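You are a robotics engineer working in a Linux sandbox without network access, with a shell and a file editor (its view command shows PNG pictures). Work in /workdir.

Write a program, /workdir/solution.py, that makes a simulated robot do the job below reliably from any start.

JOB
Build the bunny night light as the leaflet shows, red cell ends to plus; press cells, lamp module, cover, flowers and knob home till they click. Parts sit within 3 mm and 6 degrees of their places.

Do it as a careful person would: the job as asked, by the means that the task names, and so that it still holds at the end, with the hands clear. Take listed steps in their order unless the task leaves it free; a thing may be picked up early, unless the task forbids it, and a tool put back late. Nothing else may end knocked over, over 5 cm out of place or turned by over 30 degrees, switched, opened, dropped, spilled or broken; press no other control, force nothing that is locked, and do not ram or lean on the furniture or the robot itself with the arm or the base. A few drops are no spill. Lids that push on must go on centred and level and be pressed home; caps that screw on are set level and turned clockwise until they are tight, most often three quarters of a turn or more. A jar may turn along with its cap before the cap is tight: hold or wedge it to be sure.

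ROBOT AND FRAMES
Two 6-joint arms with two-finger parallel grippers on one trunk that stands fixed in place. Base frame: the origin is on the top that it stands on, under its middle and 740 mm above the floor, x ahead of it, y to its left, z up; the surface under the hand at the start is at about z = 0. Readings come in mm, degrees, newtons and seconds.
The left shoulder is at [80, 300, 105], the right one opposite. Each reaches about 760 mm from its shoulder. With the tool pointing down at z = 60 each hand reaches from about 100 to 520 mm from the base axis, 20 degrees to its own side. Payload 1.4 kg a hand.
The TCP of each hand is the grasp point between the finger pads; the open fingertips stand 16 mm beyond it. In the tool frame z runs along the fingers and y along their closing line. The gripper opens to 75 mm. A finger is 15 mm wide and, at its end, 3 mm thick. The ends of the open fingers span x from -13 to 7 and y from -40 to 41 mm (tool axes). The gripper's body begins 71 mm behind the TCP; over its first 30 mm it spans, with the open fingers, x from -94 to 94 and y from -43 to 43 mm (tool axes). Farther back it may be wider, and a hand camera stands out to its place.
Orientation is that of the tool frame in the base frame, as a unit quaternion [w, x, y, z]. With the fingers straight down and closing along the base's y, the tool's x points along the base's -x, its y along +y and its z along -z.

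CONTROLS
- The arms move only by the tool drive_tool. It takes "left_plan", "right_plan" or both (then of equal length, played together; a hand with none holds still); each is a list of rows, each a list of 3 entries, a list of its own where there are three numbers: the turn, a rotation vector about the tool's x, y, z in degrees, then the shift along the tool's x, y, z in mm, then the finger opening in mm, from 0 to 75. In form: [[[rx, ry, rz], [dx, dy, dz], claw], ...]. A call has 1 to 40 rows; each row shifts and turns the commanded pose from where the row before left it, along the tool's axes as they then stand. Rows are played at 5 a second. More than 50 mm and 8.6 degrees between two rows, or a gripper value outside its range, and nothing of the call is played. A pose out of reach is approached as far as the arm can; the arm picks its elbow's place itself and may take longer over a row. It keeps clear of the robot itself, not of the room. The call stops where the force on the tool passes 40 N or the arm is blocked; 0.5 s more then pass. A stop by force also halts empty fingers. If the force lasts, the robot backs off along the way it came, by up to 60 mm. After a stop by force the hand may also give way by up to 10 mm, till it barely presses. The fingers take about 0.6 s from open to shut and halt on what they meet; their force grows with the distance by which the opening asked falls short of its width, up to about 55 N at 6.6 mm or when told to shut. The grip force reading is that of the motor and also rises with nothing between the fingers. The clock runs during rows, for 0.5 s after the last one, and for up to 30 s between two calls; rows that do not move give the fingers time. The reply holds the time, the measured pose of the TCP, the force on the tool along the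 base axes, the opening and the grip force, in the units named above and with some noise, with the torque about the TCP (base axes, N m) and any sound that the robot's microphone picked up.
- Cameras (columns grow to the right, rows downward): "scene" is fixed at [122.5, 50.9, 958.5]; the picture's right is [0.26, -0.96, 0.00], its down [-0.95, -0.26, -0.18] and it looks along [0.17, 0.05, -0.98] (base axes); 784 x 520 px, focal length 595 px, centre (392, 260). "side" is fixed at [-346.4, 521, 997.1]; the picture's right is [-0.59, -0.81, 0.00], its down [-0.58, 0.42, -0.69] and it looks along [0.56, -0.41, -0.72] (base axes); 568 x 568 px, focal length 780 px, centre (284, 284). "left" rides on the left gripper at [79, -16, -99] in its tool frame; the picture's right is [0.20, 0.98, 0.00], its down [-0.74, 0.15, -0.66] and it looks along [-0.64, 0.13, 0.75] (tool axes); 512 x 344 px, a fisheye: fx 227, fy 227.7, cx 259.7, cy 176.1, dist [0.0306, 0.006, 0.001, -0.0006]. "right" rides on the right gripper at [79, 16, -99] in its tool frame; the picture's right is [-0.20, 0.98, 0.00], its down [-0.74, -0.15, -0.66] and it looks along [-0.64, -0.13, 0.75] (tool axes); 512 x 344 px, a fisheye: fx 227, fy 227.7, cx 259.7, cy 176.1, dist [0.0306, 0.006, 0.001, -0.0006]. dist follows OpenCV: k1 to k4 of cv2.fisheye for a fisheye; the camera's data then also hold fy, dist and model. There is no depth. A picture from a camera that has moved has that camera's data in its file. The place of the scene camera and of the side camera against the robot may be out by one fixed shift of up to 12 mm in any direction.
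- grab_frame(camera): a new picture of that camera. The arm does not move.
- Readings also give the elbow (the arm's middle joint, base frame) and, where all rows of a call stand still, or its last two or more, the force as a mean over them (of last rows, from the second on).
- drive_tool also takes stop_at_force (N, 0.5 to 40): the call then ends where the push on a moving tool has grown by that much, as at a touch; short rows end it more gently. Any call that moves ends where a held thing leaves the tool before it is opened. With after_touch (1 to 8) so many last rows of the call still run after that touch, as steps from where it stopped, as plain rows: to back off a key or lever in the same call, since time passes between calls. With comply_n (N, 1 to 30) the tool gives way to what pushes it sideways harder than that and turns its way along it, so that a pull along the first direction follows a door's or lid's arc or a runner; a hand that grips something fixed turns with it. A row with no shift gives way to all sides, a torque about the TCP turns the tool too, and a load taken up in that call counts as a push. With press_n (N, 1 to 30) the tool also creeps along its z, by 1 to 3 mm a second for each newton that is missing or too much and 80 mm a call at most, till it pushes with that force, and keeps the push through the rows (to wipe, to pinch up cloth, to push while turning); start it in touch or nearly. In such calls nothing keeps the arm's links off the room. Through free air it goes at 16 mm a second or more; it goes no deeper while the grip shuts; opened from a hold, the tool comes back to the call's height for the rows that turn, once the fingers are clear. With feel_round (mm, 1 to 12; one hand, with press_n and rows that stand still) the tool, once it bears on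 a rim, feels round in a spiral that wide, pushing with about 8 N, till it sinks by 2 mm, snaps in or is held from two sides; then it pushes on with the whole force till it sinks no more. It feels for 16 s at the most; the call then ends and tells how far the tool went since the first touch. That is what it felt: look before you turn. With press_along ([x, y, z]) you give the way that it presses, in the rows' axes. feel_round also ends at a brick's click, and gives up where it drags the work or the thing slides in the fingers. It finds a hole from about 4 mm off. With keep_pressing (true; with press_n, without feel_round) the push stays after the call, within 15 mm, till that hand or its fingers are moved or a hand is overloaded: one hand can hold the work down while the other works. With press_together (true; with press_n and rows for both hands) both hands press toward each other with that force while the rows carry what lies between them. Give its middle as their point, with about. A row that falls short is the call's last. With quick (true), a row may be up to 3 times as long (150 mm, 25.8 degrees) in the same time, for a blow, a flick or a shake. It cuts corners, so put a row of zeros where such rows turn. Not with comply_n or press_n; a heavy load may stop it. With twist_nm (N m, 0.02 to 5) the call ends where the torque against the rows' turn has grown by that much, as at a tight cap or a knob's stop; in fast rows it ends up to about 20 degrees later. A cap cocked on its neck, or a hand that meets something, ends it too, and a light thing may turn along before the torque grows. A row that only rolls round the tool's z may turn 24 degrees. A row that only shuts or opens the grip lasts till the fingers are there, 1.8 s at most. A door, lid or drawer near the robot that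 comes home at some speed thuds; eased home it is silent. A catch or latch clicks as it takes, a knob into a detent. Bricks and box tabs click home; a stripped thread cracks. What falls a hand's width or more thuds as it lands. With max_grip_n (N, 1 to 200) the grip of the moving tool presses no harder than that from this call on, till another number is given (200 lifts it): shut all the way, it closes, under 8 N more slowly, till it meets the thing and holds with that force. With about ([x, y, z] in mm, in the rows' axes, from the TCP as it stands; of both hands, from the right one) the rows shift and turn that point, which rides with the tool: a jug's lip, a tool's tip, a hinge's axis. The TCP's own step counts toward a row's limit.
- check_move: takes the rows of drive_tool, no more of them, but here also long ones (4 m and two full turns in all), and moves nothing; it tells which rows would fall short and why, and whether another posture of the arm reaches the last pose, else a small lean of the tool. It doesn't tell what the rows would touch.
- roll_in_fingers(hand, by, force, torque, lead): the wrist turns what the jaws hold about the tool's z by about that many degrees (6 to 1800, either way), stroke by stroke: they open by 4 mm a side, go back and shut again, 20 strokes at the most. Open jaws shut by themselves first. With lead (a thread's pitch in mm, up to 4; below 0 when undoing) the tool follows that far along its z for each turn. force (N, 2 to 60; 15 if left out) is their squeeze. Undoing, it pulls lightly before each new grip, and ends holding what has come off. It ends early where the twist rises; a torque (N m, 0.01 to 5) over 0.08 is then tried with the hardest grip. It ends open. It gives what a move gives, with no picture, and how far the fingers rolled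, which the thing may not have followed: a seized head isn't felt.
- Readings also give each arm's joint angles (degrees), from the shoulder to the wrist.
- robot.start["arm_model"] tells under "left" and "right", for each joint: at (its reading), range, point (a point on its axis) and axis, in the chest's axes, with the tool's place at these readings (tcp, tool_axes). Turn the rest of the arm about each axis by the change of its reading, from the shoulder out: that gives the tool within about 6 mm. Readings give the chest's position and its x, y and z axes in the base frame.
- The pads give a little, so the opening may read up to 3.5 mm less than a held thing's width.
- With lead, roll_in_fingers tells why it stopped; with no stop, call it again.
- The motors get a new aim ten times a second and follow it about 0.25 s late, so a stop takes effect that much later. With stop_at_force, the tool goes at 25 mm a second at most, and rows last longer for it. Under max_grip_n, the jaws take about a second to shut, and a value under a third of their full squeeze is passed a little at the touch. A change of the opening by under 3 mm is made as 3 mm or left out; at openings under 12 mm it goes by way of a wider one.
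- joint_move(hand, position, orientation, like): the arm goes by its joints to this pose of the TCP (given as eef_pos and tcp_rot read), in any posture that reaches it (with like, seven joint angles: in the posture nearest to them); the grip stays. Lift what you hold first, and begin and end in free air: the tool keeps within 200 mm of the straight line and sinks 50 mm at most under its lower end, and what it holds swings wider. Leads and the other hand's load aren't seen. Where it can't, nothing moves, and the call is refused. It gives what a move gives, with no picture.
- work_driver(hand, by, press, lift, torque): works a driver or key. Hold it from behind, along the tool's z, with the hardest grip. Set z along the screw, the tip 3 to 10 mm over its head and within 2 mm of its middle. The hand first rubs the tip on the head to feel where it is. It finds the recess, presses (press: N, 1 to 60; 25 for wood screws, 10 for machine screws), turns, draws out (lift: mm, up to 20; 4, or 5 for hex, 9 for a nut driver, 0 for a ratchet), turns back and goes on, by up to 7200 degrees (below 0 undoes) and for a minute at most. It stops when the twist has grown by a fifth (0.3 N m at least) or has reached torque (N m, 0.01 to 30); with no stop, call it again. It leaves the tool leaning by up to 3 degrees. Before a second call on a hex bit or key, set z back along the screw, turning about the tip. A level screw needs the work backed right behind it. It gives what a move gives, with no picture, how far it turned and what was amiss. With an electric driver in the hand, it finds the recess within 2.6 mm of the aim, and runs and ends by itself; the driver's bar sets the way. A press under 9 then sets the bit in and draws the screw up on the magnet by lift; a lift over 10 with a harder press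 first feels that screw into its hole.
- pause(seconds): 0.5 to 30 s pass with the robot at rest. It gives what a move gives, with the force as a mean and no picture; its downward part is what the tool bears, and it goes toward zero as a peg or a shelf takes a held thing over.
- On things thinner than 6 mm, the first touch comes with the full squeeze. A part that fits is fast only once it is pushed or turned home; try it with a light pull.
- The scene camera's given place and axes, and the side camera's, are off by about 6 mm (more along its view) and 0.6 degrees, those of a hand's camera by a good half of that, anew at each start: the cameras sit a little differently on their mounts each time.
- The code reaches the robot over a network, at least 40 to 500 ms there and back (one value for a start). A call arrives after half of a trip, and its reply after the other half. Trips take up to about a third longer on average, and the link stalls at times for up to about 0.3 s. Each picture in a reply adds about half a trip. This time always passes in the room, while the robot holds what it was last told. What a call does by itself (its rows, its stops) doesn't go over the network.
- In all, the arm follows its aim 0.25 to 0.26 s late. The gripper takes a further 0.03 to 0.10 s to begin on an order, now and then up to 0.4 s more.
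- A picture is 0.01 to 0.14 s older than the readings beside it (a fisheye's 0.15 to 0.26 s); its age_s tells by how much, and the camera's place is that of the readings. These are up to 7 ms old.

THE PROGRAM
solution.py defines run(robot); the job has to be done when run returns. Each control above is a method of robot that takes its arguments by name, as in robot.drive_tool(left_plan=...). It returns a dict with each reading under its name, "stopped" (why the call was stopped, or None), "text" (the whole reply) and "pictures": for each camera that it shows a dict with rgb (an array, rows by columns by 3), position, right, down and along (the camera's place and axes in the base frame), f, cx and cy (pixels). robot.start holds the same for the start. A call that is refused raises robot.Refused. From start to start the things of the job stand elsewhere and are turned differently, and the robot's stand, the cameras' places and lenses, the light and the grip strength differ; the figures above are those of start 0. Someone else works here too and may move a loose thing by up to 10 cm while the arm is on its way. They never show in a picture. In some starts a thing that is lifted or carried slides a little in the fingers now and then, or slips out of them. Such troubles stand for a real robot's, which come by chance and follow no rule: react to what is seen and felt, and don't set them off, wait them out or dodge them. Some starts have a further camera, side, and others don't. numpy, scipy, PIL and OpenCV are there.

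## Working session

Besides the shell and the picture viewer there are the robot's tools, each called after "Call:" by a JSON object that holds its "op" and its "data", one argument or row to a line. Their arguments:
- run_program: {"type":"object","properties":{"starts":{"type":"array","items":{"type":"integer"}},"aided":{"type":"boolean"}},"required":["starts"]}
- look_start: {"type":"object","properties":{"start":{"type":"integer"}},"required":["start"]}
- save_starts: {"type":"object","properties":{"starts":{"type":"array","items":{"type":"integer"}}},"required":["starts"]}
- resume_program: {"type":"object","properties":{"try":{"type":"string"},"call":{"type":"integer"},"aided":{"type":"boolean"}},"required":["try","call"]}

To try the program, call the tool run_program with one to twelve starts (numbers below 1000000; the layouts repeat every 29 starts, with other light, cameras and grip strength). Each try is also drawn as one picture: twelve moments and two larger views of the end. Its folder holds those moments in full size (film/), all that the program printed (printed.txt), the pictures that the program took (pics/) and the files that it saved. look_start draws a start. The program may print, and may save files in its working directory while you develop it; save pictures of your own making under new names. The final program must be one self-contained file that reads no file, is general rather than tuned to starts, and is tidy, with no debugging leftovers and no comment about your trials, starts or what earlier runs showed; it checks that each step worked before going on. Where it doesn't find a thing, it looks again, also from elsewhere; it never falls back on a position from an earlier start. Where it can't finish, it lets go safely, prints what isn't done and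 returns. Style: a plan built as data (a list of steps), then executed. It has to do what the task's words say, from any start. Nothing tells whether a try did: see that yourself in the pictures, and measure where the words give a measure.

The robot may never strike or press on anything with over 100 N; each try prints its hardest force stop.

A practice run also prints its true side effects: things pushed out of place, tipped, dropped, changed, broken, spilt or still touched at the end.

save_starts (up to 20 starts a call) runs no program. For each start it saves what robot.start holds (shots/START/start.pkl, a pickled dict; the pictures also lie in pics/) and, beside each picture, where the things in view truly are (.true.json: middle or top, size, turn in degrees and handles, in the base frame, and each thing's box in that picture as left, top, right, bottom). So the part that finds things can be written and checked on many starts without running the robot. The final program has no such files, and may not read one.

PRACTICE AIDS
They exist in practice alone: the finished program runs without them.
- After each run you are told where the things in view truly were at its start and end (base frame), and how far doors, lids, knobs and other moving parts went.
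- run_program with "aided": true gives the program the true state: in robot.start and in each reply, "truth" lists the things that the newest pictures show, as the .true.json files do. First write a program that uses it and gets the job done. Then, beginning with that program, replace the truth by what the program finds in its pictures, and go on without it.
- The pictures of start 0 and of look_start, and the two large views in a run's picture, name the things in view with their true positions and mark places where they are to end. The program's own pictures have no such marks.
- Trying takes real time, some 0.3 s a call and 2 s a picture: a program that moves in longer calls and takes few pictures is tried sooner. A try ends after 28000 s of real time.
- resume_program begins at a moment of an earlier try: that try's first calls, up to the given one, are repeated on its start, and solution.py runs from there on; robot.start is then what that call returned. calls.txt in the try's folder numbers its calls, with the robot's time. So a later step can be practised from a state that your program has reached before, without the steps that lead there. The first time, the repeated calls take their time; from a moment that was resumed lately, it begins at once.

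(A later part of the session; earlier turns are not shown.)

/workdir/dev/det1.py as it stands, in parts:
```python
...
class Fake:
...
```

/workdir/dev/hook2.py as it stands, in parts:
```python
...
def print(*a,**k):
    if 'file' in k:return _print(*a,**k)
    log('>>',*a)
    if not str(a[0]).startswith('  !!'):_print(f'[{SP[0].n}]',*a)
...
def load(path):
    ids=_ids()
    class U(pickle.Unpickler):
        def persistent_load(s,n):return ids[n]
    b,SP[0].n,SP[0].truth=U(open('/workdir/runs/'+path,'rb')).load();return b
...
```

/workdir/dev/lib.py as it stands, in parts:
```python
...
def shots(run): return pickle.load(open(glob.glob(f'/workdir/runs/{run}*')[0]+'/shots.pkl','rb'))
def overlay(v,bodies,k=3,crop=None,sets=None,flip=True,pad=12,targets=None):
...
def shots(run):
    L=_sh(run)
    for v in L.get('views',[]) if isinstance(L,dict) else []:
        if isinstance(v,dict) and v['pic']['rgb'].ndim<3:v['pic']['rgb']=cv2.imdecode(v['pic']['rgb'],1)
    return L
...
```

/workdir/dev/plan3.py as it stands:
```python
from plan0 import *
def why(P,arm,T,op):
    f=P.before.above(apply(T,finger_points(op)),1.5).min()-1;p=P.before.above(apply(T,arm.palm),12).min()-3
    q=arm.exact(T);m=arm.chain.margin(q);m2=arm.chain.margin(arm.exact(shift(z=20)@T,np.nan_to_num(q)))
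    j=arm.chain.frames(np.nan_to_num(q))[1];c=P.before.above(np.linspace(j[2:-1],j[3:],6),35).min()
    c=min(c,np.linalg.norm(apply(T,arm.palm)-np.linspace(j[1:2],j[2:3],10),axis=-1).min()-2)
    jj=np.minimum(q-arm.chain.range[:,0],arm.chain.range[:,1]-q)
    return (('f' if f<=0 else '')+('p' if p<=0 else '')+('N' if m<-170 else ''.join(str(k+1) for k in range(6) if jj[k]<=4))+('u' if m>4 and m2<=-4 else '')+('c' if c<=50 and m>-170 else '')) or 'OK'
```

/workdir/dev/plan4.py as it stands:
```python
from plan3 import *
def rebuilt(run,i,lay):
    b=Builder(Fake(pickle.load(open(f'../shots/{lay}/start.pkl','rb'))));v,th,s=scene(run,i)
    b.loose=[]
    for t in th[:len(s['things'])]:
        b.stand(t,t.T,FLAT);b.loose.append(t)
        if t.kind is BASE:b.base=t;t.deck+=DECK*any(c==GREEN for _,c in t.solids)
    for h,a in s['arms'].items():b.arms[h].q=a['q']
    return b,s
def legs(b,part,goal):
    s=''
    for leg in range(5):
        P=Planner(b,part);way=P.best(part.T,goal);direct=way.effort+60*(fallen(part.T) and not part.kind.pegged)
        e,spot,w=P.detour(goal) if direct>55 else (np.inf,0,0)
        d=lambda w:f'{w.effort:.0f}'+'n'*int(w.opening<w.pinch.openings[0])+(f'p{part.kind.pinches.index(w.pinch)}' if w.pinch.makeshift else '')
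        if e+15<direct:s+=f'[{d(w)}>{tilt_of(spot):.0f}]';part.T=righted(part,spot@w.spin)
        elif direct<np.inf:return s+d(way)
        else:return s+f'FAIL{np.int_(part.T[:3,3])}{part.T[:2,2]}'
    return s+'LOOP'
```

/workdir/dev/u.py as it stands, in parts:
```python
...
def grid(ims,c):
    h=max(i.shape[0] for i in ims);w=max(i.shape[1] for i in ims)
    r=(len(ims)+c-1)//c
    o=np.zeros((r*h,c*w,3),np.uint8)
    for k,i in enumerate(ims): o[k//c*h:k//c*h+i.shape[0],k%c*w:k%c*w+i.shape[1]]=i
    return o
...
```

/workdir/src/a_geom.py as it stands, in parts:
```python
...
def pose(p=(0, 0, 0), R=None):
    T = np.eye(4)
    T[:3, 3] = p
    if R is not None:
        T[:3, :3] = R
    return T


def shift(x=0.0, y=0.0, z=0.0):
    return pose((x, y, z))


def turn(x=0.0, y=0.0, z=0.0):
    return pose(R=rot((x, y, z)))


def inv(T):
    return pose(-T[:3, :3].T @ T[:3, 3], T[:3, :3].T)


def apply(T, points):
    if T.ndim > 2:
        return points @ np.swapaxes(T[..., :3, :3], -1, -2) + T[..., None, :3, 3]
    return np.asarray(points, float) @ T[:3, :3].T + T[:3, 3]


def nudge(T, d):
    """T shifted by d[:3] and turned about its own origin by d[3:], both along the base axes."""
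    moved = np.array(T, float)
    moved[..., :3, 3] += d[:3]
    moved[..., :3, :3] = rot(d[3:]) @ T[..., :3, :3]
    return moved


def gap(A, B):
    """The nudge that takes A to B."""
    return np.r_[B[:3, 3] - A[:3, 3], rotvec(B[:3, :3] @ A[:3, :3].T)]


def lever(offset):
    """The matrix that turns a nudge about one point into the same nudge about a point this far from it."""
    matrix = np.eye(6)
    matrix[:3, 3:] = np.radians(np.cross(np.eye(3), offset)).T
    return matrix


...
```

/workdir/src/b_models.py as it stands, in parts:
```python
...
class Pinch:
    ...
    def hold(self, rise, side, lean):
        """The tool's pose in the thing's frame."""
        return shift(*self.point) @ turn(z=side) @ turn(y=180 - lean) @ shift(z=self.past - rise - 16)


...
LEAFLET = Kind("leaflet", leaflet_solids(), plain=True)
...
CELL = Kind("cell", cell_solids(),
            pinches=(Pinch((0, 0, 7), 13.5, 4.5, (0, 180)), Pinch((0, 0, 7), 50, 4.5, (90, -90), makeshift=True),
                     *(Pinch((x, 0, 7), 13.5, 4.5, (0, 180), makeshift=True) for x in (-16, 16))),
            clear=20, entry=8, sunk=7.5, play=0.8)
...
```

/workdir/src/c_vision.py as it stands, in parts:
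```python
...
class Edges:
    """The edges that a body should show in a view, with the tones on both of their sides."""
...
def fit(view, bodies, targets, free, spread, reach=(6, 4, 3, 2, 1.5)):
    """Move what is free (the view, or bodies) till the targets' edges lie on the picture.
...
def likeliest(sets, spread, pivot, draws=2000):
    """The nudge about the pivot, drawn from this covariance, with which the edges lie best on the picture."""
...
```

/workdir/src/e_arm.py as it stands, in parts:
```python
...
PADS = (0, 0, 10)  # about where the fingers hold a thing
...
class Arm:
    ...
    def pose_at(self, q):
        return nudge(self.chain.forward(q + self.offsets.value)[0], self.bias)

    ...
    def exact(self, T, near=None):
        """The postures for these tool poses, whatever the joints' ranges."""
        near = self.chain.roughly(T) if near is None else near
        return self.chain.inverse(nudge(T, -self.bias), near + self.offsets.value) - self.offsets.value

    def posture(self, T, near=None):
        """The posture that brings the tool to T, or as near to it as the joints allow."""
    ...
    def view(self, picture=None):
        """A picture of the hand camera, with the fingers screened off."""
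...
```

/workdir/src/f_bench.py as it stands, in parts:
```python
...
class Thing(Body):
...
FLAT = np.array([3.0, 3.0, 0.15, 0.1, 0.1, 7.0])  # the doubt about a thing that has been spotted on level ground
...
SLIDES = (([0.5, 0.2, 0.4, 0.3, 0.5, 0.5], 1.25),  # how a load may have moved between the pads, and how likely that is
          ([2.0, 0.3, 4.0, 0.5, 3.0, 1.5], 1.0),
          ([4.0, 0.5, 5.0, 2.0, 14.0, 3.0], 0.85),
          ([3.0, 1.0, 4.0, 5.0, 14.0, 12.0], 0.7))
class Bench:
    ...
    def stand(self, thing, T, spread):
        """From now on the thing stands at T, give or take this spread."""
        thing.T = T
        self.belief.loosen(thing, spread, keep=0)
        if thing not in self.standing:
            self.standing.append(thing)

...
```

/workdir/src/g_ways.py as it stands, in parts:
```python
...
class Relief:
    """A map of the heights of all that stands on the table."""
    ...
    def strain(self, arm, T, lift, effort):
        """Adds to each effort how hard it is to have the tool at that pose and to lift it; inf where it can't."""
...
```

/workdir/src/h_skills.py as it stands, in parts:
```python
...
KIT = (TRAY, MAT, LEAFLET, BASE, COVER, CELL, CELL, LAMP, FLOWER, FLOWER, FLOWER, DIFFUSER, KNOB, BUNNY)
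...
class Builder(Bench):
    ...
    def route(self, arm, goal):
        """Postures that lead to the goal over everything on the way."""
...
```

```bash
cd /workdir && cat dev/q; cat dev/plan6.py | head -60; ls shots | tr '\n' ' '; cat dev/ed.py; cat dev/lib.py | head -60
```

```text
#!/bin/sh
cd /workdir/dev; PYTHONPATH=.:$PYTHONPATH python - "$@"
from plan4 import *
r=np.random.default_rng(int(sys.argv[1]))
for k in(2,4,7):
  out=[];t0=time.time()
  for trial in range(int(sys.argv[2])):
    b,t=truebench(int(r.integers(29)))
    b.random=r
    for st in PLAN[:k]:p=b.all(st.kind)[0];b.standing.remove(p);b.base.add(p.solids,st.seat)
    if k>3:b.base.deck+=DECK
    st=PLAN[k];part=b.all(st.kind)[0];goal=b.base.T@st.seat;rests=list(part.rests())[1:]
    while 1:
        T=next(Planner(b,part).clearings(rests))
        if norm(T[:2,3]-b.base.T[:2,3])<220:break
    part.T=T;s=f'{tilt_of(T):.0f}:'
    s+=legs(b,part,goal)
    out.append(s)
  print(st.name,' '.join(out),f'{time.time()-t0:.0f}s',flush=True)
0 1 10 11 12 13 14 15 16 17 18 19 2 20 21 22 23 24 25 26 27 28 3 4 5 6 7 8 9 def sub(p,*pairs):
    p='/workdir/'+(p if '/' in p else 'src/'+p+'.py');s=open(p).read()
    for a,b in zip(pairs[::2],pairs[1::2]):
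        if isinstance(a,tuple):
            i=s.index(a[0]);j=s.index(a[1],i+1) if a[1] else len(s);s=s[:i]+b+s[j:]
        else:
            assert s.count(a)==1,(p,s.count(a),a);s=s.replace(a,b)
    open(p,'w').write(s)
import sys,glob,pickle,json,time
from u import *
for _f in sorted(glob.glob('/workdir/src/*.py')): exec(compile(open(_f).read(),_f,'exec'))
np.set_printoptions(precision=2,suppress=True,linewidth=170)
def mfit(views, bodies, reach=(8, 5, 3, 2, 1.5), targets=None):
    """Move the bodies and cameras that have some give until the edges of the targets lie on the pictures."""
    targets = bodies if targets is None else targets
    free = [x for x in list(views) + list(targets) if x.give is not None]
    nudges = np.eye(6) * 0.02
    sets = []
    for k, width in enumerate(reach):
        if k % 2 == 0 or k == len(reach) - 1:
            sets = [Edges(v, b, bodies, 3.0 if v.dist is not None else 2.0) for v in views for b in targets]
            sets = [e for e in sets if len(e.points)]
        slopes = []
        for e in sets:
            e.match(width)
            error, J = e.error(), np.zeros((len(e.points), 6 * len(free)))
            for x, moved in ((e.body, lambda T: e.error(T)), (e.view, lambda T: e.error(camera=T))):
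                if x in free:
                    J[:, 6 * free.index(x):][:, :6] = np.array([moved(nudge(x.T, d)) - error for d in nudges]).T / 0.02
            slopes.append(J)
        for scale in (0.7, 0.4, 0.25) if free else ():
            stiff = np.concatenate([x.give for x in free]) ** -2
            H, g = np.diag(stiff), stiff * np.concatenate([gap(x.prior, x.T) for x in free])
            for e, J in zip(sets, slopes):
                error = e.error()
                weight = e.weight / (1 + (error / (scale * width)) ** 2) ** 2 / max(0.5, 0.25 * width) ** 2
                H, g = H + (J.T * weight) @ J, g + J.T @ (weight * error)
            for x, d in zip(free, np.linalg.solve(H, -g).reshape(-1, 6)):
                x.T = nudge(x.T, d)
    for body in targets:
        good = [(e.weight > 0.08) & (np.abs(e.error()) < 1.0) for e in sets if e.body is body]
        body.edges = sum(map(len, good))
        body.seen = sum(g.sum() for g in good) / max(body.edges, 1)
    return sets


_B=Body;_V=View
class Body(_B):
    def __init__(s,shape,T,give=None): _B.__init__(s,shape,T);s.give=None if give is None else np.array(give,float)
class View(_V):
    def __init__(s,pic,give=None): _V.__init__(s,pic);s.give=None if give is None else np.array(give,float)
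def shots(run): return pickle.load(open(glob.glob(f'/workdir/runs/{run}*')[0]+'/shots.pkl','rb'))
def overlay(v,bodies,k=3,crop=None,sets=None,flip=True,pad=12,targets=None):
    im=up(np.clip(v.rgb,0,255).astype('u1'),k)
    allp=[]
    for b in (targets or bodies):
        e=Edges(v,b,bodies,1.5)
        if not len(e.points): continue
        e.match(1.5)
        for p,w,er in zip(e.pixels(),e.weight,e.error()):
            q=tuple(np.round((p+.5)*k-.5).astype(int)); cv2.circle(im,q,0 if k<4 else 1,(0,255,255) if (w>.08 and abs(er)<1) else (255,0,255),-1)
        allp.append(e.pixels())
    if crop is None and allp:
        a=np.vstack(allp);lo=np.maximum(a.min(0)-pad,0).astype(int);hi=(a.max(0)+pad).astype(int);crop=(lo[0],lo[1],hi[0],hi[1])
    if crop: im=im[crop[1]*k:crop[3]*k,crop[0]*k:crop[2]*k]
    return np.ascontiguousarray(im[::-1,::-1]) if flip and v.dist is not None else im
def rectify(v,T,z,hx,hy,res=.25):
    g=np.mgrid[hy:-hy:-res,-hx:hx:res]
```

Call:
{"op": "save_starts", "data": {
  "starts": [267,270]
}}

```text
shots/267: start.pkl, pics/000_scene.true.json, pics/000_right.true.json, pics/000_left.true.json, pics/000_side.true.json
shots/270: start.pkl, pics/000_scene.true.json, pics/000_right.true.json, pics/000_left.true.json, pics/000_side.true.json
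```

```bash
cd /workdir && cat dev/plan4.py | head -30; grep -n "def truebench" -A25 dev/*.py | head -50; grep -n "class Fake" -A25 dev/*.py | head -40
```

```text
from plan3 import *
def rebuilt(run,i,lay):
    b=Builder(Fake(pickle.load(open(f'../shots/{lay}/start.pkl','rb'))));v,th,s=scene(run,i)
    b.loose=[]
    for t in th[:len(s['things'])]:
        b.stand(t,t.T,FLAT);b.loose.append(t)
        if t.kind is BASE:b.base=t;t.deck+=DECK*any(c==GREEN for _,c in t.solids)
    for h,a in s['arms'].items():b.arms[h].q=a['q']
    return b,s
def legs(b,part,goal):
    s=''
    for leg in range(5):
        P=Planner(b,part);way=P.best(part.T,goal);direct=way.effort+60*(fallen(part.T) and not part.kind.pegged)
        e,spot,w=P.detour(goal) if direct>55 else (np.inf,0,0)
        d=lambda w:f'{w.effort:.0f}'+'n'*int(w.opening<w.pinch.openings[0])+(f'p{part.kind.pinches.index(w.pinch)}' if w.pinch.makeshift else '')
        if e+15<direct:s+=f'[{d(w)}>{tilt_of(spot):.0f}]';part.T=righted(part,spot@w.spin)
        elif direct<np.inf:return s+d(way)
        else:return s+f'FAIL{np.int_(part.T[:3,3])}{part.T[:2,2]}'
    return s+'LOOP'
dev/plan0.py:2:def truebench(n):
dev/plan0.py-3-    t=truth(n);b=Builder(Fake(pickle.load(open(f'../shots/{n}/start.pkl','rb'))));used={}
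dev/plan0.py-4-    for k,kind in K.items():
dev/plan0.py-5-        for th,x in zip([l for l in b.loose if l.kind is kind],t.get(k,[])):
dev/plan0.py-6-            z=0 if kind in BOARDS+(BASE,) else max(x['foot_top_z'][0],0) if kind in(COVER,BUNNY) else 9
dev/plan0.py-7-            b.stand(th,shift(*x['centre'][:2],z)@turn(z=x['yaw']),FLAT)
dev/plan0.py-8-    return b,t
dev/plan0.py-9-def lean(T):return f'{yaw_of(T@inv(DOWN)):.0f}/{np.degrees(np.arcsin(T[2,0])):.0f}'
dev/plan0.py-10-if __name__=='__main__':
dev/plan0.py-11-  for n in map(int,sys.argv[1:]):
dev/plan0.py-12-    b,t=truebench(n);s=f'{n:2d} ';t0=time.time();lf=t['leaflet'][0];Lf=inv(shift(*lf['centre'][:2])@turn(z=lf['yaw']));worst=99
dev/plan0.py-13-    for st in PLAN:
dev/plan0.py-14-        if not b.all(st.kind):s+='NA ';continue
dev/plan0.py-15-        goal=b.base.T@st.seat
dev/plan0.py-16-        way,part=min(((Planner(b,p).best(p.T,goal),p) for p in b.all(st.kind)),key=lambda c:c[0].effort)
dev/plan0.py-17-        if way.effort>55:
dev/plan0.py-18-            e,spot,w=Planner(b,part).detour(goal)
dev/plan0.py-19-            if e+15<way.effort:s+=f'[{w.arm.side[0]}{w.effort:.0f}]';part.T=spot@w.spin;way=Planner(b,part).best(part.T,goal)
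dev/plan0.py-20-            elif way.effort==np.inf:s+='FAIL ';continue
dev/plan0.py-21-        el=[way.arm.exact(T@way.hold)[2] for T in(part.T,goal@way.spin)];ln=np.degrees(np.arcsin((part.T@way.hold)[2,0]))
dev/plan0.py-22-        s+=f'{st.kind.name[:2]}{way.arm.side[0].upper()}'+'n'*int(way.opening<way.pinch.openings[0])+(f'{way.effort:.0f}({ln:.0f};{el[0]:.0f},{el[1]:.0f})' if way.effort>22 else '')+' '
dev/plan0.py-23-        b.busy=way.arm;b.standing.remove(part);b.base.add(part.solids,st.seat@way.spin)
dev/plan0.py-24-    print(s,f'{time.time()-t0:.0f}s',flush=True)
dev/det1.py:4:class Fake:
dev/det1.py-5-    def __init__(s,st,pics=None):s.start=st;s.pics=pics or st['pictures']
dev/det1.py-6-    def grab_frame(s,camera):return dict(pictures=s.pics,text='')
dev/det1.py-7-def bench(n,cls=None):
dev/det1.py-8-    cls=cls or Bench
dev/det1.py-9-    try:L=pickle.load(open(f'../runs/012_start{n}/shots.pkl','rb'));b=cls(Fake(L['start'],L['pics']));[setattr(b.arms[h],'q',q) for h,q in L['q'].items()]
dev/det1.py-10-    except (IndexError,FileNotFoundError):b=cls(Fake(pickle.load(open(f'../shots/{n}/start.pkl','rb'))))
dev/det1.py-11-    return b
dev/det1.py-12-if __name__=='__main__':
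dev/det1.py-13-  ims=[]
dev/det1.py-14-  for n in map(int,sys.argv[1:]) if sys.argv[1:] else range(29):
dev/det1.py-15-    t=truth(n);b=bench(n);t0=time.time();v=b.overview('scene');s=f'{n:2d}';found=[]
dev/det1.py-16-    for k,kind in K.items():
dev/det1.py-17-        for x in t[k]:
dev/det1.py-18-            th=Thing(kind);found.append((k,th,b.find(th,v),th.seen))
dev/det1.py-19-    off=np.array(t['fittingsboard'][0]['centre'][:2])-found[0][1].T[:2,3];Rz=wrap(t['fittingsboard'][0]['yaw']-yaw_of(found[0][1].T),180)
dev/det1.py-20-    for k,th,ok,seen in found:
dev/det1.py-21-        if not ok:s+=f' {k[:4]}:NONE';continue
dev/det1.py-22-        c=apply(th.T,CEN.get(th.name,th.middle*(0,0,1)))[:2]+off;x=min(t[k],key=lambda x:norm(c-x['centre'][:2]));e=norm(c-x['centre'][:2]);y=wrap(yaw_of(th.T)-x['yaw'],th.kind.period) if th.kind.period else 0
dev/det1.py-23-        if e>7 or abs(y)>5 or abs(tilt_of(th.T)-x['tilt'])>3 or seen<.6:s+=f" {k[:4]}:e{e:.0f} y{y:.0f} t{tilt_of(th.T):.0f}/{x['tilt']} s{seen:.2f}"+(f'@{c}' if e>20 else '')
dev/det1.py-24-    print(s,f'({time.time()-t0:.0f}s)',flush=True);ims.append(overlay(v,b.standing,2,crop=(0,0,784,520)))
dev/det1.py-25-  sv(cv2.resize(grid(ims[:4],2),None,fx=.6,fy=.6,interpolation=cv2.INTER_AREA),f'/workdir/dev/v{sys.argv[1]}.png')
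```

```bash
cd /workdir && dev/q <<'E'
from plan4 import *
b=Builder(Fake(pickle.load(open('../shots/267/start.pkl','rb'))))
lf=b.loose[KIT.index(LEAFLET)];b.stand(lf,shift(533,-137)@turn(z=-126)@shift(y=-20),FLAT)
arm=b.arms['right'];print(arm.chain.range.T)
arm.q=np.array([63.8,37.2,77.4,64,90.8,-93])
for yaw in (-48,132):
  for lean in (0,10,-10,20,-20,30,-30,40,-40,50,-50):
    T=shift(397,-44,0)@turn(z=yaw)@CELL.pinches[0].hold(0,0,lean)
    e=Relief(b.standing).strain(arm,T[None],20,np.zeros(1))
    q=arm.posture(shift(z=20)@T);r=np.array(b.route(arm,q))
    print(yaw,lean,e,arm.exact(T).round(),q.round(),'h',arm.pose_at(r)[:,2,3].max().round(),'j1',r[:,0].min().round(),'jump',np.abs(np.diff(r,axis=0)).max().round())
E
```

```text
Traceback (most recent call last):
  File "<stdin>", line 2, in <module>
  File "/workdir/src/h_skills.py", line 42, in __init__
    self.setbacks = (Setback, robot.Refused, np.linalg.LinAlgError, QhullError)
                              ^^^^^^^^^^^^^
AttributeError: 'Fake' object has no attribute 'Refused'
```

```bash
cd /workdir && sed -i 's/^class Fake:/class Fake:\n    Refused=KeyboardInterrupt/' dev/det1.py && cat > /tmp/r1.py <<'E'
from plan4 import *
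b=Builder(Fake(pickle.load(open('../shots/267/start.pkl','rb'))))
lf=b.loose[KIT.index(LEAFLET)];b.stand(lf,shift(533,-137)@turn(z=-126)@shift(y=-20),FLAT)
arm=b.arms['right'];print(arm.chain.range.T)
arm.q=np.array([63.8,37.2,77.4,64,90.8,-93])
for yaw in (-48,132):
  for lean in (0,10,-10,20,-20,30,-30,40,-40,50,-50):
    T=shift(397,-44,0)@turn(z=yaw)@CELL.pinches[0].hold(0,0,lean)
    e=Relief(b.standing).strain(arm,T[None],20,np.zeros(1))
    q=arm.posture(shift(z=20)@T);r=np.array(b.route(arm,q))
    print(yaw,lean,e,arm.exact(T).round(),q.round(),'h',np.round(arm.pose_at(r)[:,2,3].max()),'j1',r[:,0].min().round(),'jump',np.abs(np.diff(r,axis=0)).max().round())
E
dev/q < /tmp/r1.py
```

```text
[[-148.  -88.    2.  -88.    2. -118.]
 [ 173.  118.  175.   88.  178.  118.]]
-48 0 [inf] [31. 39. 77. 65. 90. 79.] [31. 38. 74. 69. 90. 79.] h 122.0 j1 31.0 jump 16.0
-48 10 [5.] [35. 37. 79. 64. 99. 83.] [35. 36. 76. 68. 99. 83.] h 125.0 j1 35.0 jump 18.0
-48 -10 [inf] [27. 42. 75. 67. 80. 75.] [27. 41. 72. 71. 80. 75.] h 137.0 j1 27.0 jump 14.0
-48 20 [10.] [ 40.  36.  80.  64. 109.  88.] [ 40.  36.  76.  68. 109.  88.] h 129.0 j1 40.0 jump 18.0
-48 -20 [inf] [24. 46. 71. 70. 71. 71.] [24. 45. 69. 74. 71. 71.] h 165.0 j1 23.0 jump 12.0
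-48 30 [15.] [ 44.  37.  80.  65. 119.  92.] [ 44.  36.  77.  69. 119.  92.] h 133.0 j1 44.0 jump 17.0
-48 -30 [inf] [21. 51. 67. 75. 62. 66.] [21. 50. 65. 78. 62. 66.] h 189.0 j1 20.0 jump 18.0
-48 40 [20.] [ 48.  40.  79.  67. 129.  98.] [ 48.  39.  76.  71. 129.  98.] h 137.0 j1 48.0 jump 14.0
-48 -40 [inf] [18. 57. 62. 81. 54. 60.] [18. 56. 60. 84. 54. 60.] h 226.0 j1 16.0 jump 26.0
-48 50 [inf] [ 52.  43.  76.  72. 138. 105.] [ 52.  42.  74.  76. 138. 105.] h 140.0 j1 52.0 jump 9.0
-48 -50 [inf] [17. 65. 54. 89. 46. 53.] [16. 59. 60. 85. 45. 56.] h 254.0 j1 14.0 jump 30.0
132 0 [0.] [ 43.  37.  80.  64.  89. -89.] [ 43.  36.  77.  68.  89. -89.] h 122.0 j1 43.0 jump 17.0
132 10 [inf] [ 39.  37.  79.  66.  80. -93.] [ 39.  36.  75.  70.  80. -93.] h 122.0 j1 39.0 jump 16.0
132 -10 [5.] [ 47.  38.  80.  63.  99. -85.] [ 47.  37.  77.  67.  99. -85.] h 122.0 j1 47.0 jump 18.0
132 20 [inf] [ 34.  38.  77.  68.  70. -98.] [ 34.  38.  73.  72.  70. -98.] h 142.0 j1 34.0 jump 13.0
132 -20 [10.] [ 51.  40.  80.  63. 109. -81.] [ 51.  39.  77.  67. 109. -81.] h 122.0 j1 51.0 jump 18.0
132 30 [inf] [  30.   41.   73.   73.   60. -103.] [  30.   40.   70.   77.   60. -103.] h 180.0 j1 30.0 jump 14.0
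132 -30 [15.] [ 54.  44.  79.  65. 119. -76.] [ 54.  43.  76.  68. 119. -76.] h 123.0 j1 54.0 jump 17.0
132 40 [inf] [  27.   46.   69.   79.   51. -110.] [  27.   45.   66.   83.   51. -110.] h 221.0 j1 26.0 jump 21.0
132 -40 [inf] [ 57.  49.  76.  67. 128. -71.] [ 57.  47.  75.  71. 128. -71.] h 126.0 j1 57.0 jump 14.0
132 50 [inf] [  23.   52.   63.   87.   43. -118.] [  23.   47.   66.   85.   43. -115.] h 250.0 j1 22.0 jump 24.0
132 -50 [inf] [ 59.  54.  73.  72. 136. -65.] [ 59.  52.  72.  75. 136. -65.] h 144.0 j1 59.0 jump 12.0
```

```bash
cd /workdir && cat > /tmp/r2.py <<'E'
from plan4 import *
b=Builder(Fake(pickle.load(open('../shots/267/start.pkl','rb'))))
lf=b.loose[KIT.index(LEAFLET)];b.stand(lf,shift(533,-137)@turn(z=-126)@shift(y=-20),FLAT)
arm=b.arms['right'];rg=np.random.default_rng(0);R=Relief(b.standing)
arm.q=np.array([63.8,37.2,77.4,64,90.8,-93])
Ts=np.array([shift(*rg.uniform((150,-420),(520,420)))@turn(z=rg.uniform(0,360))@CELL.pinches[0].hold(0,0,rg.choice(range(-60,61,10))) for _ in range(20000)])
e=R.strain(arm,Ts,20,np.zeros(len(Ts)));ok=e<np.inf;q=arm.exact(Ts[ok]);print(ok.sum(),q.min(0),q.max(0))
q2=arm.exact(shift(z=20)@Ts[ok]);print(np.isnan(q2).any(1).sum(),np.nanmax(np.abs(q2-q),0))
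bad=0
for T in Ts[ok][:300]:
    g=arm.posture(shift(z=20)@T);r=np.array([arm.q]+b.route(arm,g));P=arm.pose_at(r)
    if P[:,2,3].max()>250 or np.abs(np.diff(r,axis=0)).max()>45:print(T[:2,3],g.round(),'h',np.round(P[:,2,3].max()),'j1',r[:,0].min().round(),'jump',np.abs(np.diff(r,axis=0)).max().round())
E
dev/q < /tmp/r2.py | head -50
```

```text
2539 [ -75.88  -46.3    30.74    2.74   49.36 -113.94] [ 90.58  68.27 161.59  83.95 129.94 113.85]
0 [ 0.    6.17 17.   10.79  0.    0.  ]
[175.49 -19.15] [ 80.  14. 111.  58.  99. -74.] h 385.0 j1 64.0 jump 48.0
[ 283.44 -380.45] [-20. -13. 136.  38.  88.  -7.] h 238.0 j1 -20.0 jump 49.0
[ 157.37 -392.71] [-25.  11. 127.  71. 101. -18.] h 239.0 j1 -29.0 jump 50.0
[ 323.43 -401.52] [-30.   3. 122.  52.  61. -82.] h 300.0 j1 -30.0 jump 46.0
[ 266.46 -356.36] [-34.  11. 120.  65.  77.  43.] h 258.0 j1 -38.0 jump 31.0
[ 336.56 -382.74] [-19.   2. 122.  45.  74. -52.] h 300.0 j1 -19.0 jump 51.0
[ 321.74 -395.11] [-18.   5. 118.  49.  85. -34.] h 297.0 j1 -18.0 jump 47.0
[ 303.15 -363.41] [-16. -28. 152.  16.  88.  -3.] h 234.0 j1 -16.0 jump 47.0
[ 245.87 -407.06] [-12.  12. 118.  65. 103. -39.] h 262.0 j1 -12.0 jump 33.0
[ 489.36 -400.33] [-13.  55.  44.  82.  90.  -2.] h 302.0 j1 -13.0 jump 33.0
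[ 509.72 -408.27] [-15.  47.  57.  76. 100.  87.] h 305.0 j1 -16.0 jump 33.0
[ 337.62 -415.66] [-35.  29.  94.  72.  77.  41.] h 282.0 j1 -40.0 jump 31.0
[ 358.91 -403.65] [ -32.   18.  107.   65.   51. -105.] h 303.0 j1 -33.0 jump 34.0
[180.3  117.25] [ 79.  28.  90.  45. 115.  55.] h 356.0 j1 64.0 jump 66.0
[ 266.72 -410.9 ] [-16.   9. 118.  61.  97. -42.] h 267.0 j1 -16.0 jump 30.0
[ 391.23 -369.15] [-24.  15. 111.  50.  51. -83.] h 301.0 j1 -25.0 jump 46.0
[194.67 -11.62] [ 63.  13. 109.  52.  97.  49.] h 316.0 j1 62.0 jump 47.0
[ 187.73 -362.39] [-36.   4. 128.  68.  85.  14.] h 256.0 j1 -39.0 jump 41.0
[ 247.48 -396.05] [-19.  18. 112.  70.  96. -17.] h 263.0 j1 -19.0 jump 37.0
[ 313.37 -416.19] [-39.   9. 118.  57.  81.  76.] h 253.0 j1 -41.0 jump 31.0
[ 292.33 -403.18] [-23.  37.  88.  85.  91.  -1.] h 283.0 j1 -23.0 jump 46.0
[ 379.52 -353.34] [-22.   8. 120.  41.  52. -72.] h 301.0 j1 -22.0 jump 53.0
[190.72 -47.92] [ 71.   6. 119.  56. 119.  92.] h 390.0 j1 64.0 jump 58.0
[155.56 -80.63] [ 79.  30. 100.  78. 102. -23.] h 405.0 j1 64.0 jump 50.0
[ 300.03 -417.01] [-27.   3. 121.  48.  94.  21.] h 269.0 j1 -27.0 jump 44.0
```

```bash
cd /workdir && python - <<'E'
import cv2,numpy as np
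f=lambda p:cv2.resize(cv2.imread(p),None,fx=520/cv2.imread(p).shape[0],fy=520/cv2.imread(p).shape[0])
a=np.hstack([f('runs/052_start267/pics/000_side.png'),f('runs/052_start267/pics/004_scene.png')])
b=np.hstack([f('runs/052_start270/pics/000_side.png'),f('runs/052_start270/pics/004_scene.png')])
cv2.imwrite('/tmp/m.png',np.vstack([a,b]))
E
```

```text
(no output)
```

View /tmp/m.png

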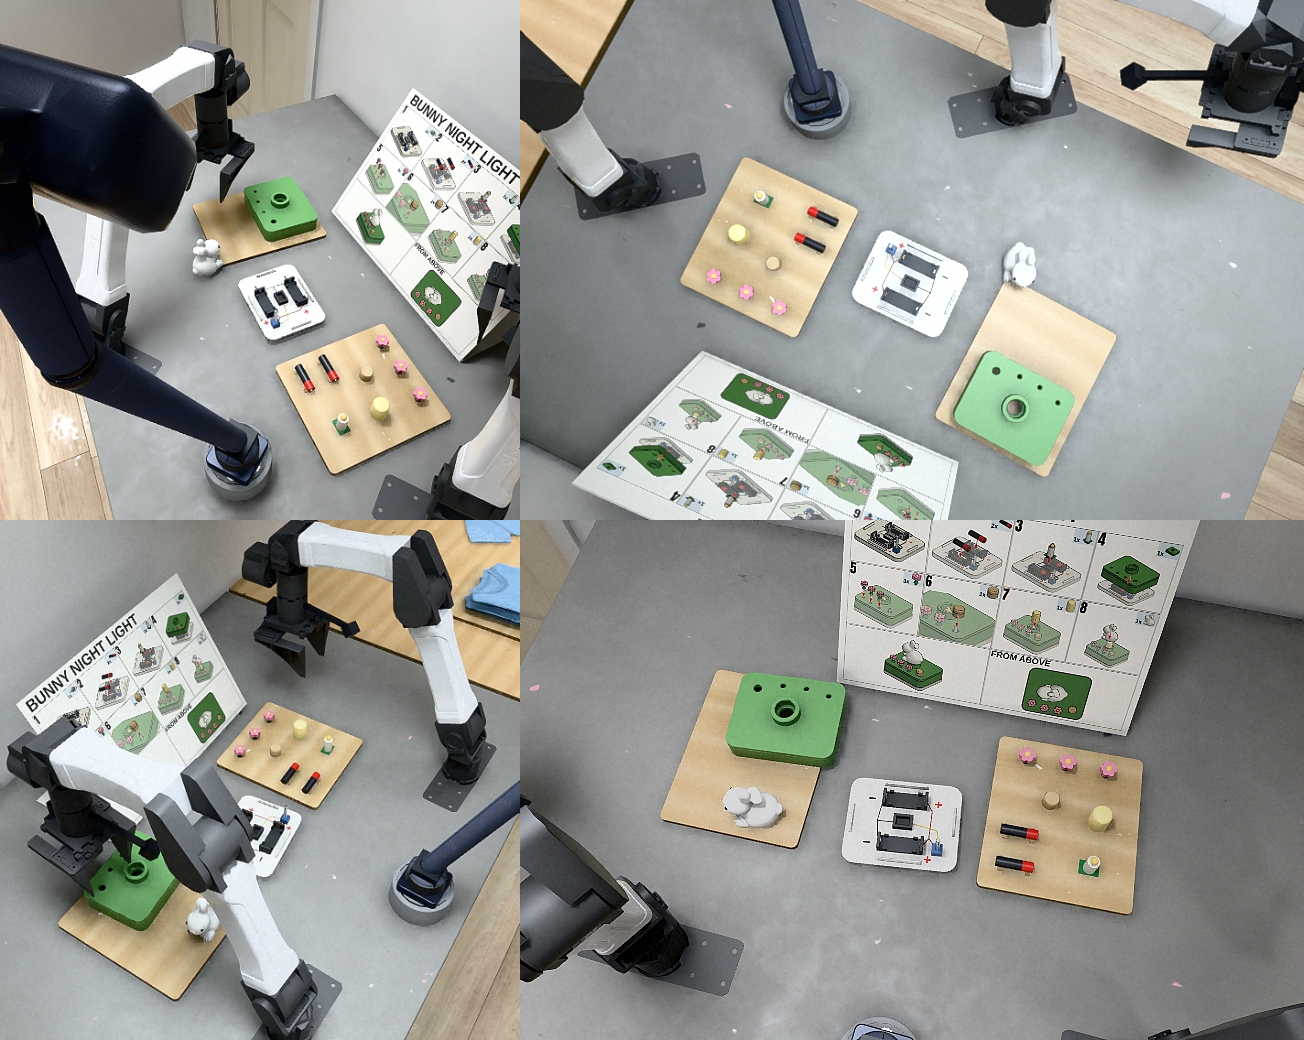

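```bash
cd /workdir && cat src/c_vision.py | sed -n 95,284p
```

```text
        return depth, owner, colour


def balanced(rgb):
    """The picture as floats, with the colour cast taken out and the grey table top at a set brightness."""
    image = np.asarray(rgb, np.float32)[..., :3]
    few = image[::4, ::4].reshape(-1, 3)
    few = few[(few.min(1) > 45) & (few.max(1) < 245)]
    if len(few) < 50:
        return image
    chroma = np.log(few[:, ::2] / few[:, 1:2])
    grey = np.zeros(2)
    for width in (0.16, 0.1, 0.06, 0.04, 0.04):
        weight = np.exp(-0.5 * ((chroma - grey) ** 2).sum(1) / width ** 2) + 1e-9
        grey = weight @ chroma / weight.sum()
    order = np.argsort(few[:, 1])
    level = few[order, 1][np.searchsorted(np.cumsum(weight[order]), weight.sum() / 2)]
    gain = np.clip(140 / level, 0.8, 1.3) * np.exp([-grey[0], 0, -grey[1]])
    return image * gain.astype(np.float32)


def sample(image, pixels, how=cv2.INTER_LINEAR):
    flat = np.asarray(pixels, np.float32).reshape(-1, 2)
    padded = np.zeros((-(-len(flat) // 1024) * 1024 or 1024, 2), np.float32)
    padded[:len(flat)] = flat
    values = cv2.remap(image, padded.reshape(-1, 1024, 2), None, how, borderMode=cv2.BORDER_REPLICATE)
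    return values.reshape(len(padded), -1)[:len(flat)].reshape(*pixels.shape[:-1], -1)


def tone(rgb):
    """Log brightness and two colour contrasts, which shade hardly changes."""
    r, g, b = np.moveaxis(np.log(np.maximum(rgb, 0) + VEIL), -1, 0)
    return np.stack([(r + g + b) / 2, 2.7 * (r - g), 2.7 * (g - b)], -1)


def unlike(seen, due):
    """How badly two tones agree (about 1 for plainly different things), forgiving light and shade."""
    light, u, v = np.moveaxis(seen - due, -1, 0)
    vivid = np.hypot(due[..., 1], due[..., 2])
    paler = (u * due[..., 1] + v * due[..., 2]) / (vivid + 1e-6)
    return ((light / 0.8) ** 2 + (paler / (0.32 + 0.45 * vivid)) ** 2
            + (u * u + v * v - paler ** 2) / (0.32 + 0.15 * vivid) ** 2)


class Edges:
    """The edges that a body should show in a view, with the tones on both of their sides."""

    def __init__(self, view, body, bodies, spacing=3.0, side=1.3):
        eye = view.T[:3, 3]
        points, tangents, solid = body.shape.outline(apply(inv(body.T), eye), spacing / view.f[0])
        world = apply(body.T, points)
        pixels = view.project(world)
        keep = view.shows(pixels, 5) & np.array([s[3] is not None for s in body.shape.solids])[solid]
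        points, world, pixels = points[keep], world[keep], pixels[keep]
        run = unit(view.project(world + 0.05 * tangents[keep] @ body.T[:3, :3].T) - pixels)
        normal = np.c_[run[:, 1], -run[:, 0]]
        cast = view.cast(bodies, np.vstack([pixels, pixels - side * normal, pixels + side * normal]))
        depth, owner, colour = (c.reshape(3, len(pixels), *c.shape[1:]) for c in cast)
        tones, known = tone(colour[1:]), ~np.isnan(colour[1:, :, 0])
        keep = (depth[0] > np.linalg.norm(world - eye, axis=1) - 0.6) & (known | (owner[1:] < 0)).all(0)
        keep &= (owner[1:] == list(bodies).index(body)).any(0)
        keep &= ~known.all(0) | (np.linalg.norm(tones[1] - tones[0], axis=1) > 0.15)
        self.view, self.body = view, body
        self.points, self.normal, self.tones = points[keep], normal[keep], tones[:, keep]
        self.dusk = (body.shape.plain & (depth[0, keep, None, None] < 175)) * np.array([DUSK, 0, 0])

    def pixels(self, T=None, camera=None):
        return self.view.project(apply(self.body.T if T is None else T, self.points), camera)

    def likeness(self, before, after):
        """How much the tones on both sides, given as (edge, try, 3), look like those of each edge."""
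        dues = [due + np.clip(seen - due, -self.dusk, 0) for seen, due in zip((before, after), self.tones[:, :, None])]
        step, want = after - before, dues[1] - dues[0]
        want = unit(np.clip(step, want - (SHADE, 0, 0), want + (SHADE, 0, 0)))
        size = np.linalg.norm(step, axis=-1)
        agree = np.nan_to_num((step * want).sum(-1) / (size + 1e-6), nan=0.8).clip(0, 1) ** 2
        wrong = sum(np.nan_to_num(unlike(seen, due)) for seen, due in zip((before, after), dues))
        return agree * size / (size + 0.12) / (1 + wrong)

    def scan(self, nudges, pivot, most=160, side=1.6):
        """How well the picture shows the body after each of these small nudges about the pivot."""
        some = copy.copy(self)
        every = slice(None, None, len(self.points) // most + 1)
        some.tones, some.dusk, normal = self.tones[:, every], self.dusk[every], self.normal[every, None]
        world = apply(self.body.T, self.points[every])
        slopes = np.concatenate([np.broadcast_to(np.eye(3), (len(world), 3, 3)),
                                 np.radians(np.cross(np.eye(3), (world - pivot)[:, None]))], 1)
        scores = []
        for batch in np.array_split(nudges, len(nudges) // 1000 + 1):
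            pixels = self.view.project(world[:, None] + batch @ slopes)
            sides = (sample(self.view.tones, pixels + s * normal) for s in (-side, side))
            scores.append(np.where(self.view.shows(pixels), some.likeness(*sides), 0.05).mean(0))
        return np.concatenate(scores)

    def match(self, reach):
        """Find each edge along its normal, within `reach` pixels: sets where it was found and how surely."""
        steps = np.arange(-np.ceil(reach) - 2, np.ceil(reach) + 2.1, 0.5)
        start = self.pixels()
        across, along = start[:, None] + steps[:, None] * self.normal[:, None], self.normal[:, None, ::-1] * (1, -1)
        rgb = np.mean([sample(self.view.rgb, across + k * self.view.spacing / 3 * along, cv2.INTER_CUBIC)
                       for k in (-1, 0, 1)], 0)
        slope = np.linalg.norm(rgb[:, 4:-2] - rgb[:, 2:-4], axis=-1)
        quality = self.likeness(tone(rgb[:, :-6]), tone(rgb[:, 6:]))
        steps, rows = steps[4:-4], np.arange(len(start))
        low, mid, high = slope[:, :-2], slope[:, 1:-1], slope[:, 2:]
        score = ((mid >= low) & (mid > high)) * quality[:, 1:-1] * mid / (mid + 10.0)
        best = (score * np.exp(-0.5 * (steps / reach) ** 2)).argmax(1)
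        low, mid, high = low[rows, best], mid[rows, best], high[rows, best]
        offset = steps[best] + 0.25 * ((high - low) / np.maximum(2 * mid - low - high, 1e-6)).clip(-1, 1)
        self.found, self.weight = start + offset[:, None] * self.normal, score[rows, best]

    def error(self, T=None, camera=None):
        return ((self.pixels(T, camera) - self.found) * self.normal).sum(1)


def fit(view, bodies, targets, free, spread, reach=(6, 4, 3, 2, 1.5)):
    """Move what is free (the view, or bodies) till the targets' edges lie on the picture.

    `spread` is the covariance of the free poses about their priors. Sets how much of each target was seen, and
    returns the information that the picture holds about the free poses."""
    stiff, nudges = np.linalg.inv(spread), np.eye(6) * 0.02
    for k, width in enumerate(reach):
        if k % 2 == 0 or k == len(reach) - 1:
            sets = [e for e in (Edges(view, b, bodies, view.spacing) for b in targets) if len(e.points)]
        slopes = []
        for e in sets:
            e.match(width)
            error, J = e.error(), np.zeros((len(e.points), len(stiff)))
            for x, moved in ((e.body, e.error), (view, lambda T: e.error(camera=T))):
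                if x in free:
                    J[:, 6 * free.index(x):][:, :6] = np.array([moved(nudge(x.T, d)) - error for d in nudges]).T / 0.02
            slopes.append(J)
        for scale in (0.7, 0.4, 0.25):
            information, pull = 0 * stiff, stiff @ np.concatenate([gap(x.prior, x.T) for x in free])
            for e, J in zip(sets, slopes):
                error = e.error()
                weight = e.weight / (1 + (error / (scale * width)) ** 2) ** 2 / max(0.5, 0.25 * width) ** 2
                information, pull = information + (J.T * weight) @ J, pull + J.T @ (weight * error)
            for x, d in zip(free, np.linalg.solve(stiff + information, -pull).reshape(-1, 6)):
                x.T = nudge(x.T, d)
    for body in targets:
        good = [(e.weight > 0.05) & (np.abs(e.error()) < 1.0) for e in sets if e.body is body]
        body.edges = sum(map(len, good))
        body.seen = sum(g.sum() for g in good) / max(body.edges, 1)
    return information


def likeliest(sets, spread, pivot, draws=2000):
    """The nudge about the pivot, drawn from this covariance, with which the edges lie best on the picture."""
    random, root = np.random.default_rng(0), np.linalg.cholesky(spread + 1e-6 * np.eye(6))
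    share = unit([len(e.points) ** 0.25 for e in sets]) ** 2
    best = np.zeros((1, 6))
    for width, side, count, keep in ((1.0, 3.0, draws, 12), (0.3, 2.2, 900, 6), (0.1, 1.6, 500, 1)):
        tries = np.vstack([best, best[np.arange(count) % len(best)] + width * random.normal(size=(count, 6))])
        scores = sum(w * e.scan(tries @ root.T, pivot, int(12 + 110 * w), side) for w, e in zip(share, sets))
        best = tries[np.argsort(-scores * np.exp(-0.015 * (tries ** 2).sum(1)))[:keep]]
    return root @ best[0]


class Belief:
    """One Gaussian over small corrections, six numbers each, to the poses of things, arms and cameras."""

    def __init__(self):
        self.owners, self.P = [], np.zeros((0, 0))

    def loosen(self, owner, spread, keep=1.0):
        """Keep only this part of what is known about the owner, and add a spread to it."""
        if owner not in self.owners:
            self.owners.append(owner)
            self.P = np.pad(self.P, (0, 6))
        k = slice(6 * self.owners.index(owner), 6 * self.owners.index(owner) + 6)
        self.P[k] *= keep
        self.P[:, k] *= keep
        self.P[k, k] += np.diag(np.square(spread))

    def link(self, sums):
        """The matrix that gives some poses' corrections, each a sum {owner: factor} of those kept here."""
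        return np.block([[terms.get(owner, np.zeros((6, 6))) for owner in self.owners] for terms in sums])

    def spread(self, link):
        return link @ self.P @ link.T

    def learn(self, link, change, information):
        """Take in a fit that moved the linked poses by `change`."""
        spread = self.spread(link)
        gain = np.linalg.solve(spread, link @ self.P).T
        self.P -= gain @ (spread - np.linalg.inv(np.linalg.inv(spread) + information)) @ gain.T
        self.P = (self.P + self.P.T) / 2
        for owner, d in zip(self.owners, (gain @ change).reshape(-1, 6)):
            owner.correct(d)
```

```bash
cd /workdir && cat > dev/cg.py <<'E'
from plan4 import *
def picture(path):
    j=json.load(open(path+'.json'));j['rgb']=cv2.imread(path+'.png')[...,::-1].copy();return j
def held(b,side,a,pic,kind):
    arm=b.arms[side];arm.q,arm.width,arm.mount,arm.calibrated=a['q'],a['width'],a['mount'],True
    arm.load,arm.grip=Thing(kind),a['grip'];return arm,arm.view(pic)
def outcomes(arm,view):
    part, axes, out = arm.load, np.kron(np.eye(2), arm.T[:3, :3]), []
    part.prior = arm.T @ arm.grip
    from_pads = lever(part.prior[:3, 3] - apply(arm.T, PADS)) @ axes
    for spread, favour in SLIDES:
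        spread, part.T = from_pads @ np.diag(spread) ** 2 @ from_pads.T, part.prior
        edges = Edges(view, part, [part], view.spacing)
        part.T = nudge(part.T, likeliest([edges], spread, part.T[:3, 3], 1000))
        fit(view, [part], [part], [part], spread, (2, 1.5, 1.5))
        mid=lambda T:inv(arm.T)@T@pose(part.middle)
        out.append((part.merit*favour,part.seen,gap(mid(part.prior),mid(part.T)),part.T))
    return out
E
dev/q <<'E'
from cg import *
np.set_printoptions(precision=1)
L=shots('053_start267');a=L['views'][9]['arms']['left']
b=Builder(Fake(pickle.load(open('../shots/267/start.pkl','rb'))));ims=[]
print(json.load(open('../runs/052_start267/pics/044_left.json')).keys())
for n in (19,24,44,49,75,80,83,98):
    arm,v=held(b,'left',a,picture(f'../runs/052_start267/pics/{n:03d}_left'),CELL)
    o=outcomes(arm,v);print(n,' | '.join(f'{m:.2f} {s:.2f} {g[[0,2,4]]}' for m,s,g,_ in o))
    arm.load.T=max(o,key=lambda x:x[0])[3];im=overlay(v,[arm.load],5,crop=(228,95,296,205),flip=False);ims.append((255*(im/255)**.6).astype('u1'))
sv(grid(ims,4),'/tmp/m.png')
E
```

```text
dict_keys(['position', 'right', 'down', 'along', 'f', 'cx', 'cy', 'fy', 'dist', 'model', 'age_s'])
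19 0.93 0.40 [-0.5 -0.2 -0. ] | 1.64 0.78 [-1.  -0.8  0.6] | 1.06 0.62 [-1.1 -1.3 -6.5] | 0.85 0.60 [-1.6 -0.3 -9.3]
24 0.67 0.30 [-0. -0.  0.] | 1.13 0.56 [ 2.7  1.3 -2.6] | 0.86 0.52 [ 2.8 -1.8 -8.5] | 0.73 0.53 [  0.4   1.  -13.4]
44 0.67 0.30 [-0. -0.  0.] | 1.74 0.81 [-1.2 -1.2  0.5] | 0.91 0.55 [-2.1 -0.4 -8.7] | 0.97 0.67 [-1.7 -0.9 -7.4]
49 0.67 0.30 [-0.  -0.1  0. ] | 0.76 0.40 [ 2.2  3.1 -1.4] | 0.86 0.52 [ 2.2 -1.9 -8.5] | 0.53 0.41 [ 1.3 -0.5 -9.7]
75 0.53 0.25 [ 0.2  0.  -0. ] | 0.69 0.37 [ 1.2  4.5 -1.3] | 1.23 0.68 [  0.8   5.8 -12.6] | 0.97 0.66 [  1.1   5.2 -12.5]
80 0.67 0.30 [0.1 0.  0. ] | 1.33 0.64 [-1.2  5.   1. ] | 1.12 0.64 [-1.4  5.1  2.7] | 1.10 0.75 [0.2 2.9 5.6]
83 0.86 0.38 [0.1 0.  0. ] | 1.38 0.66 [-1.4  5.2  0.9] | 1.14 0.65 [-1.4  5.2  1.6] | 1.05 0.71 [0.5 2.3 9.4]
98 1.29 0.53 [-0.1 -0.   0. ] | 1.34 0.65 [ 0.   2.8 -3.1] | 1.48 0.81 [-0.4  2.9 -7.9] | 1.25 0.82 [ 0.3  2.  -7.3]
```

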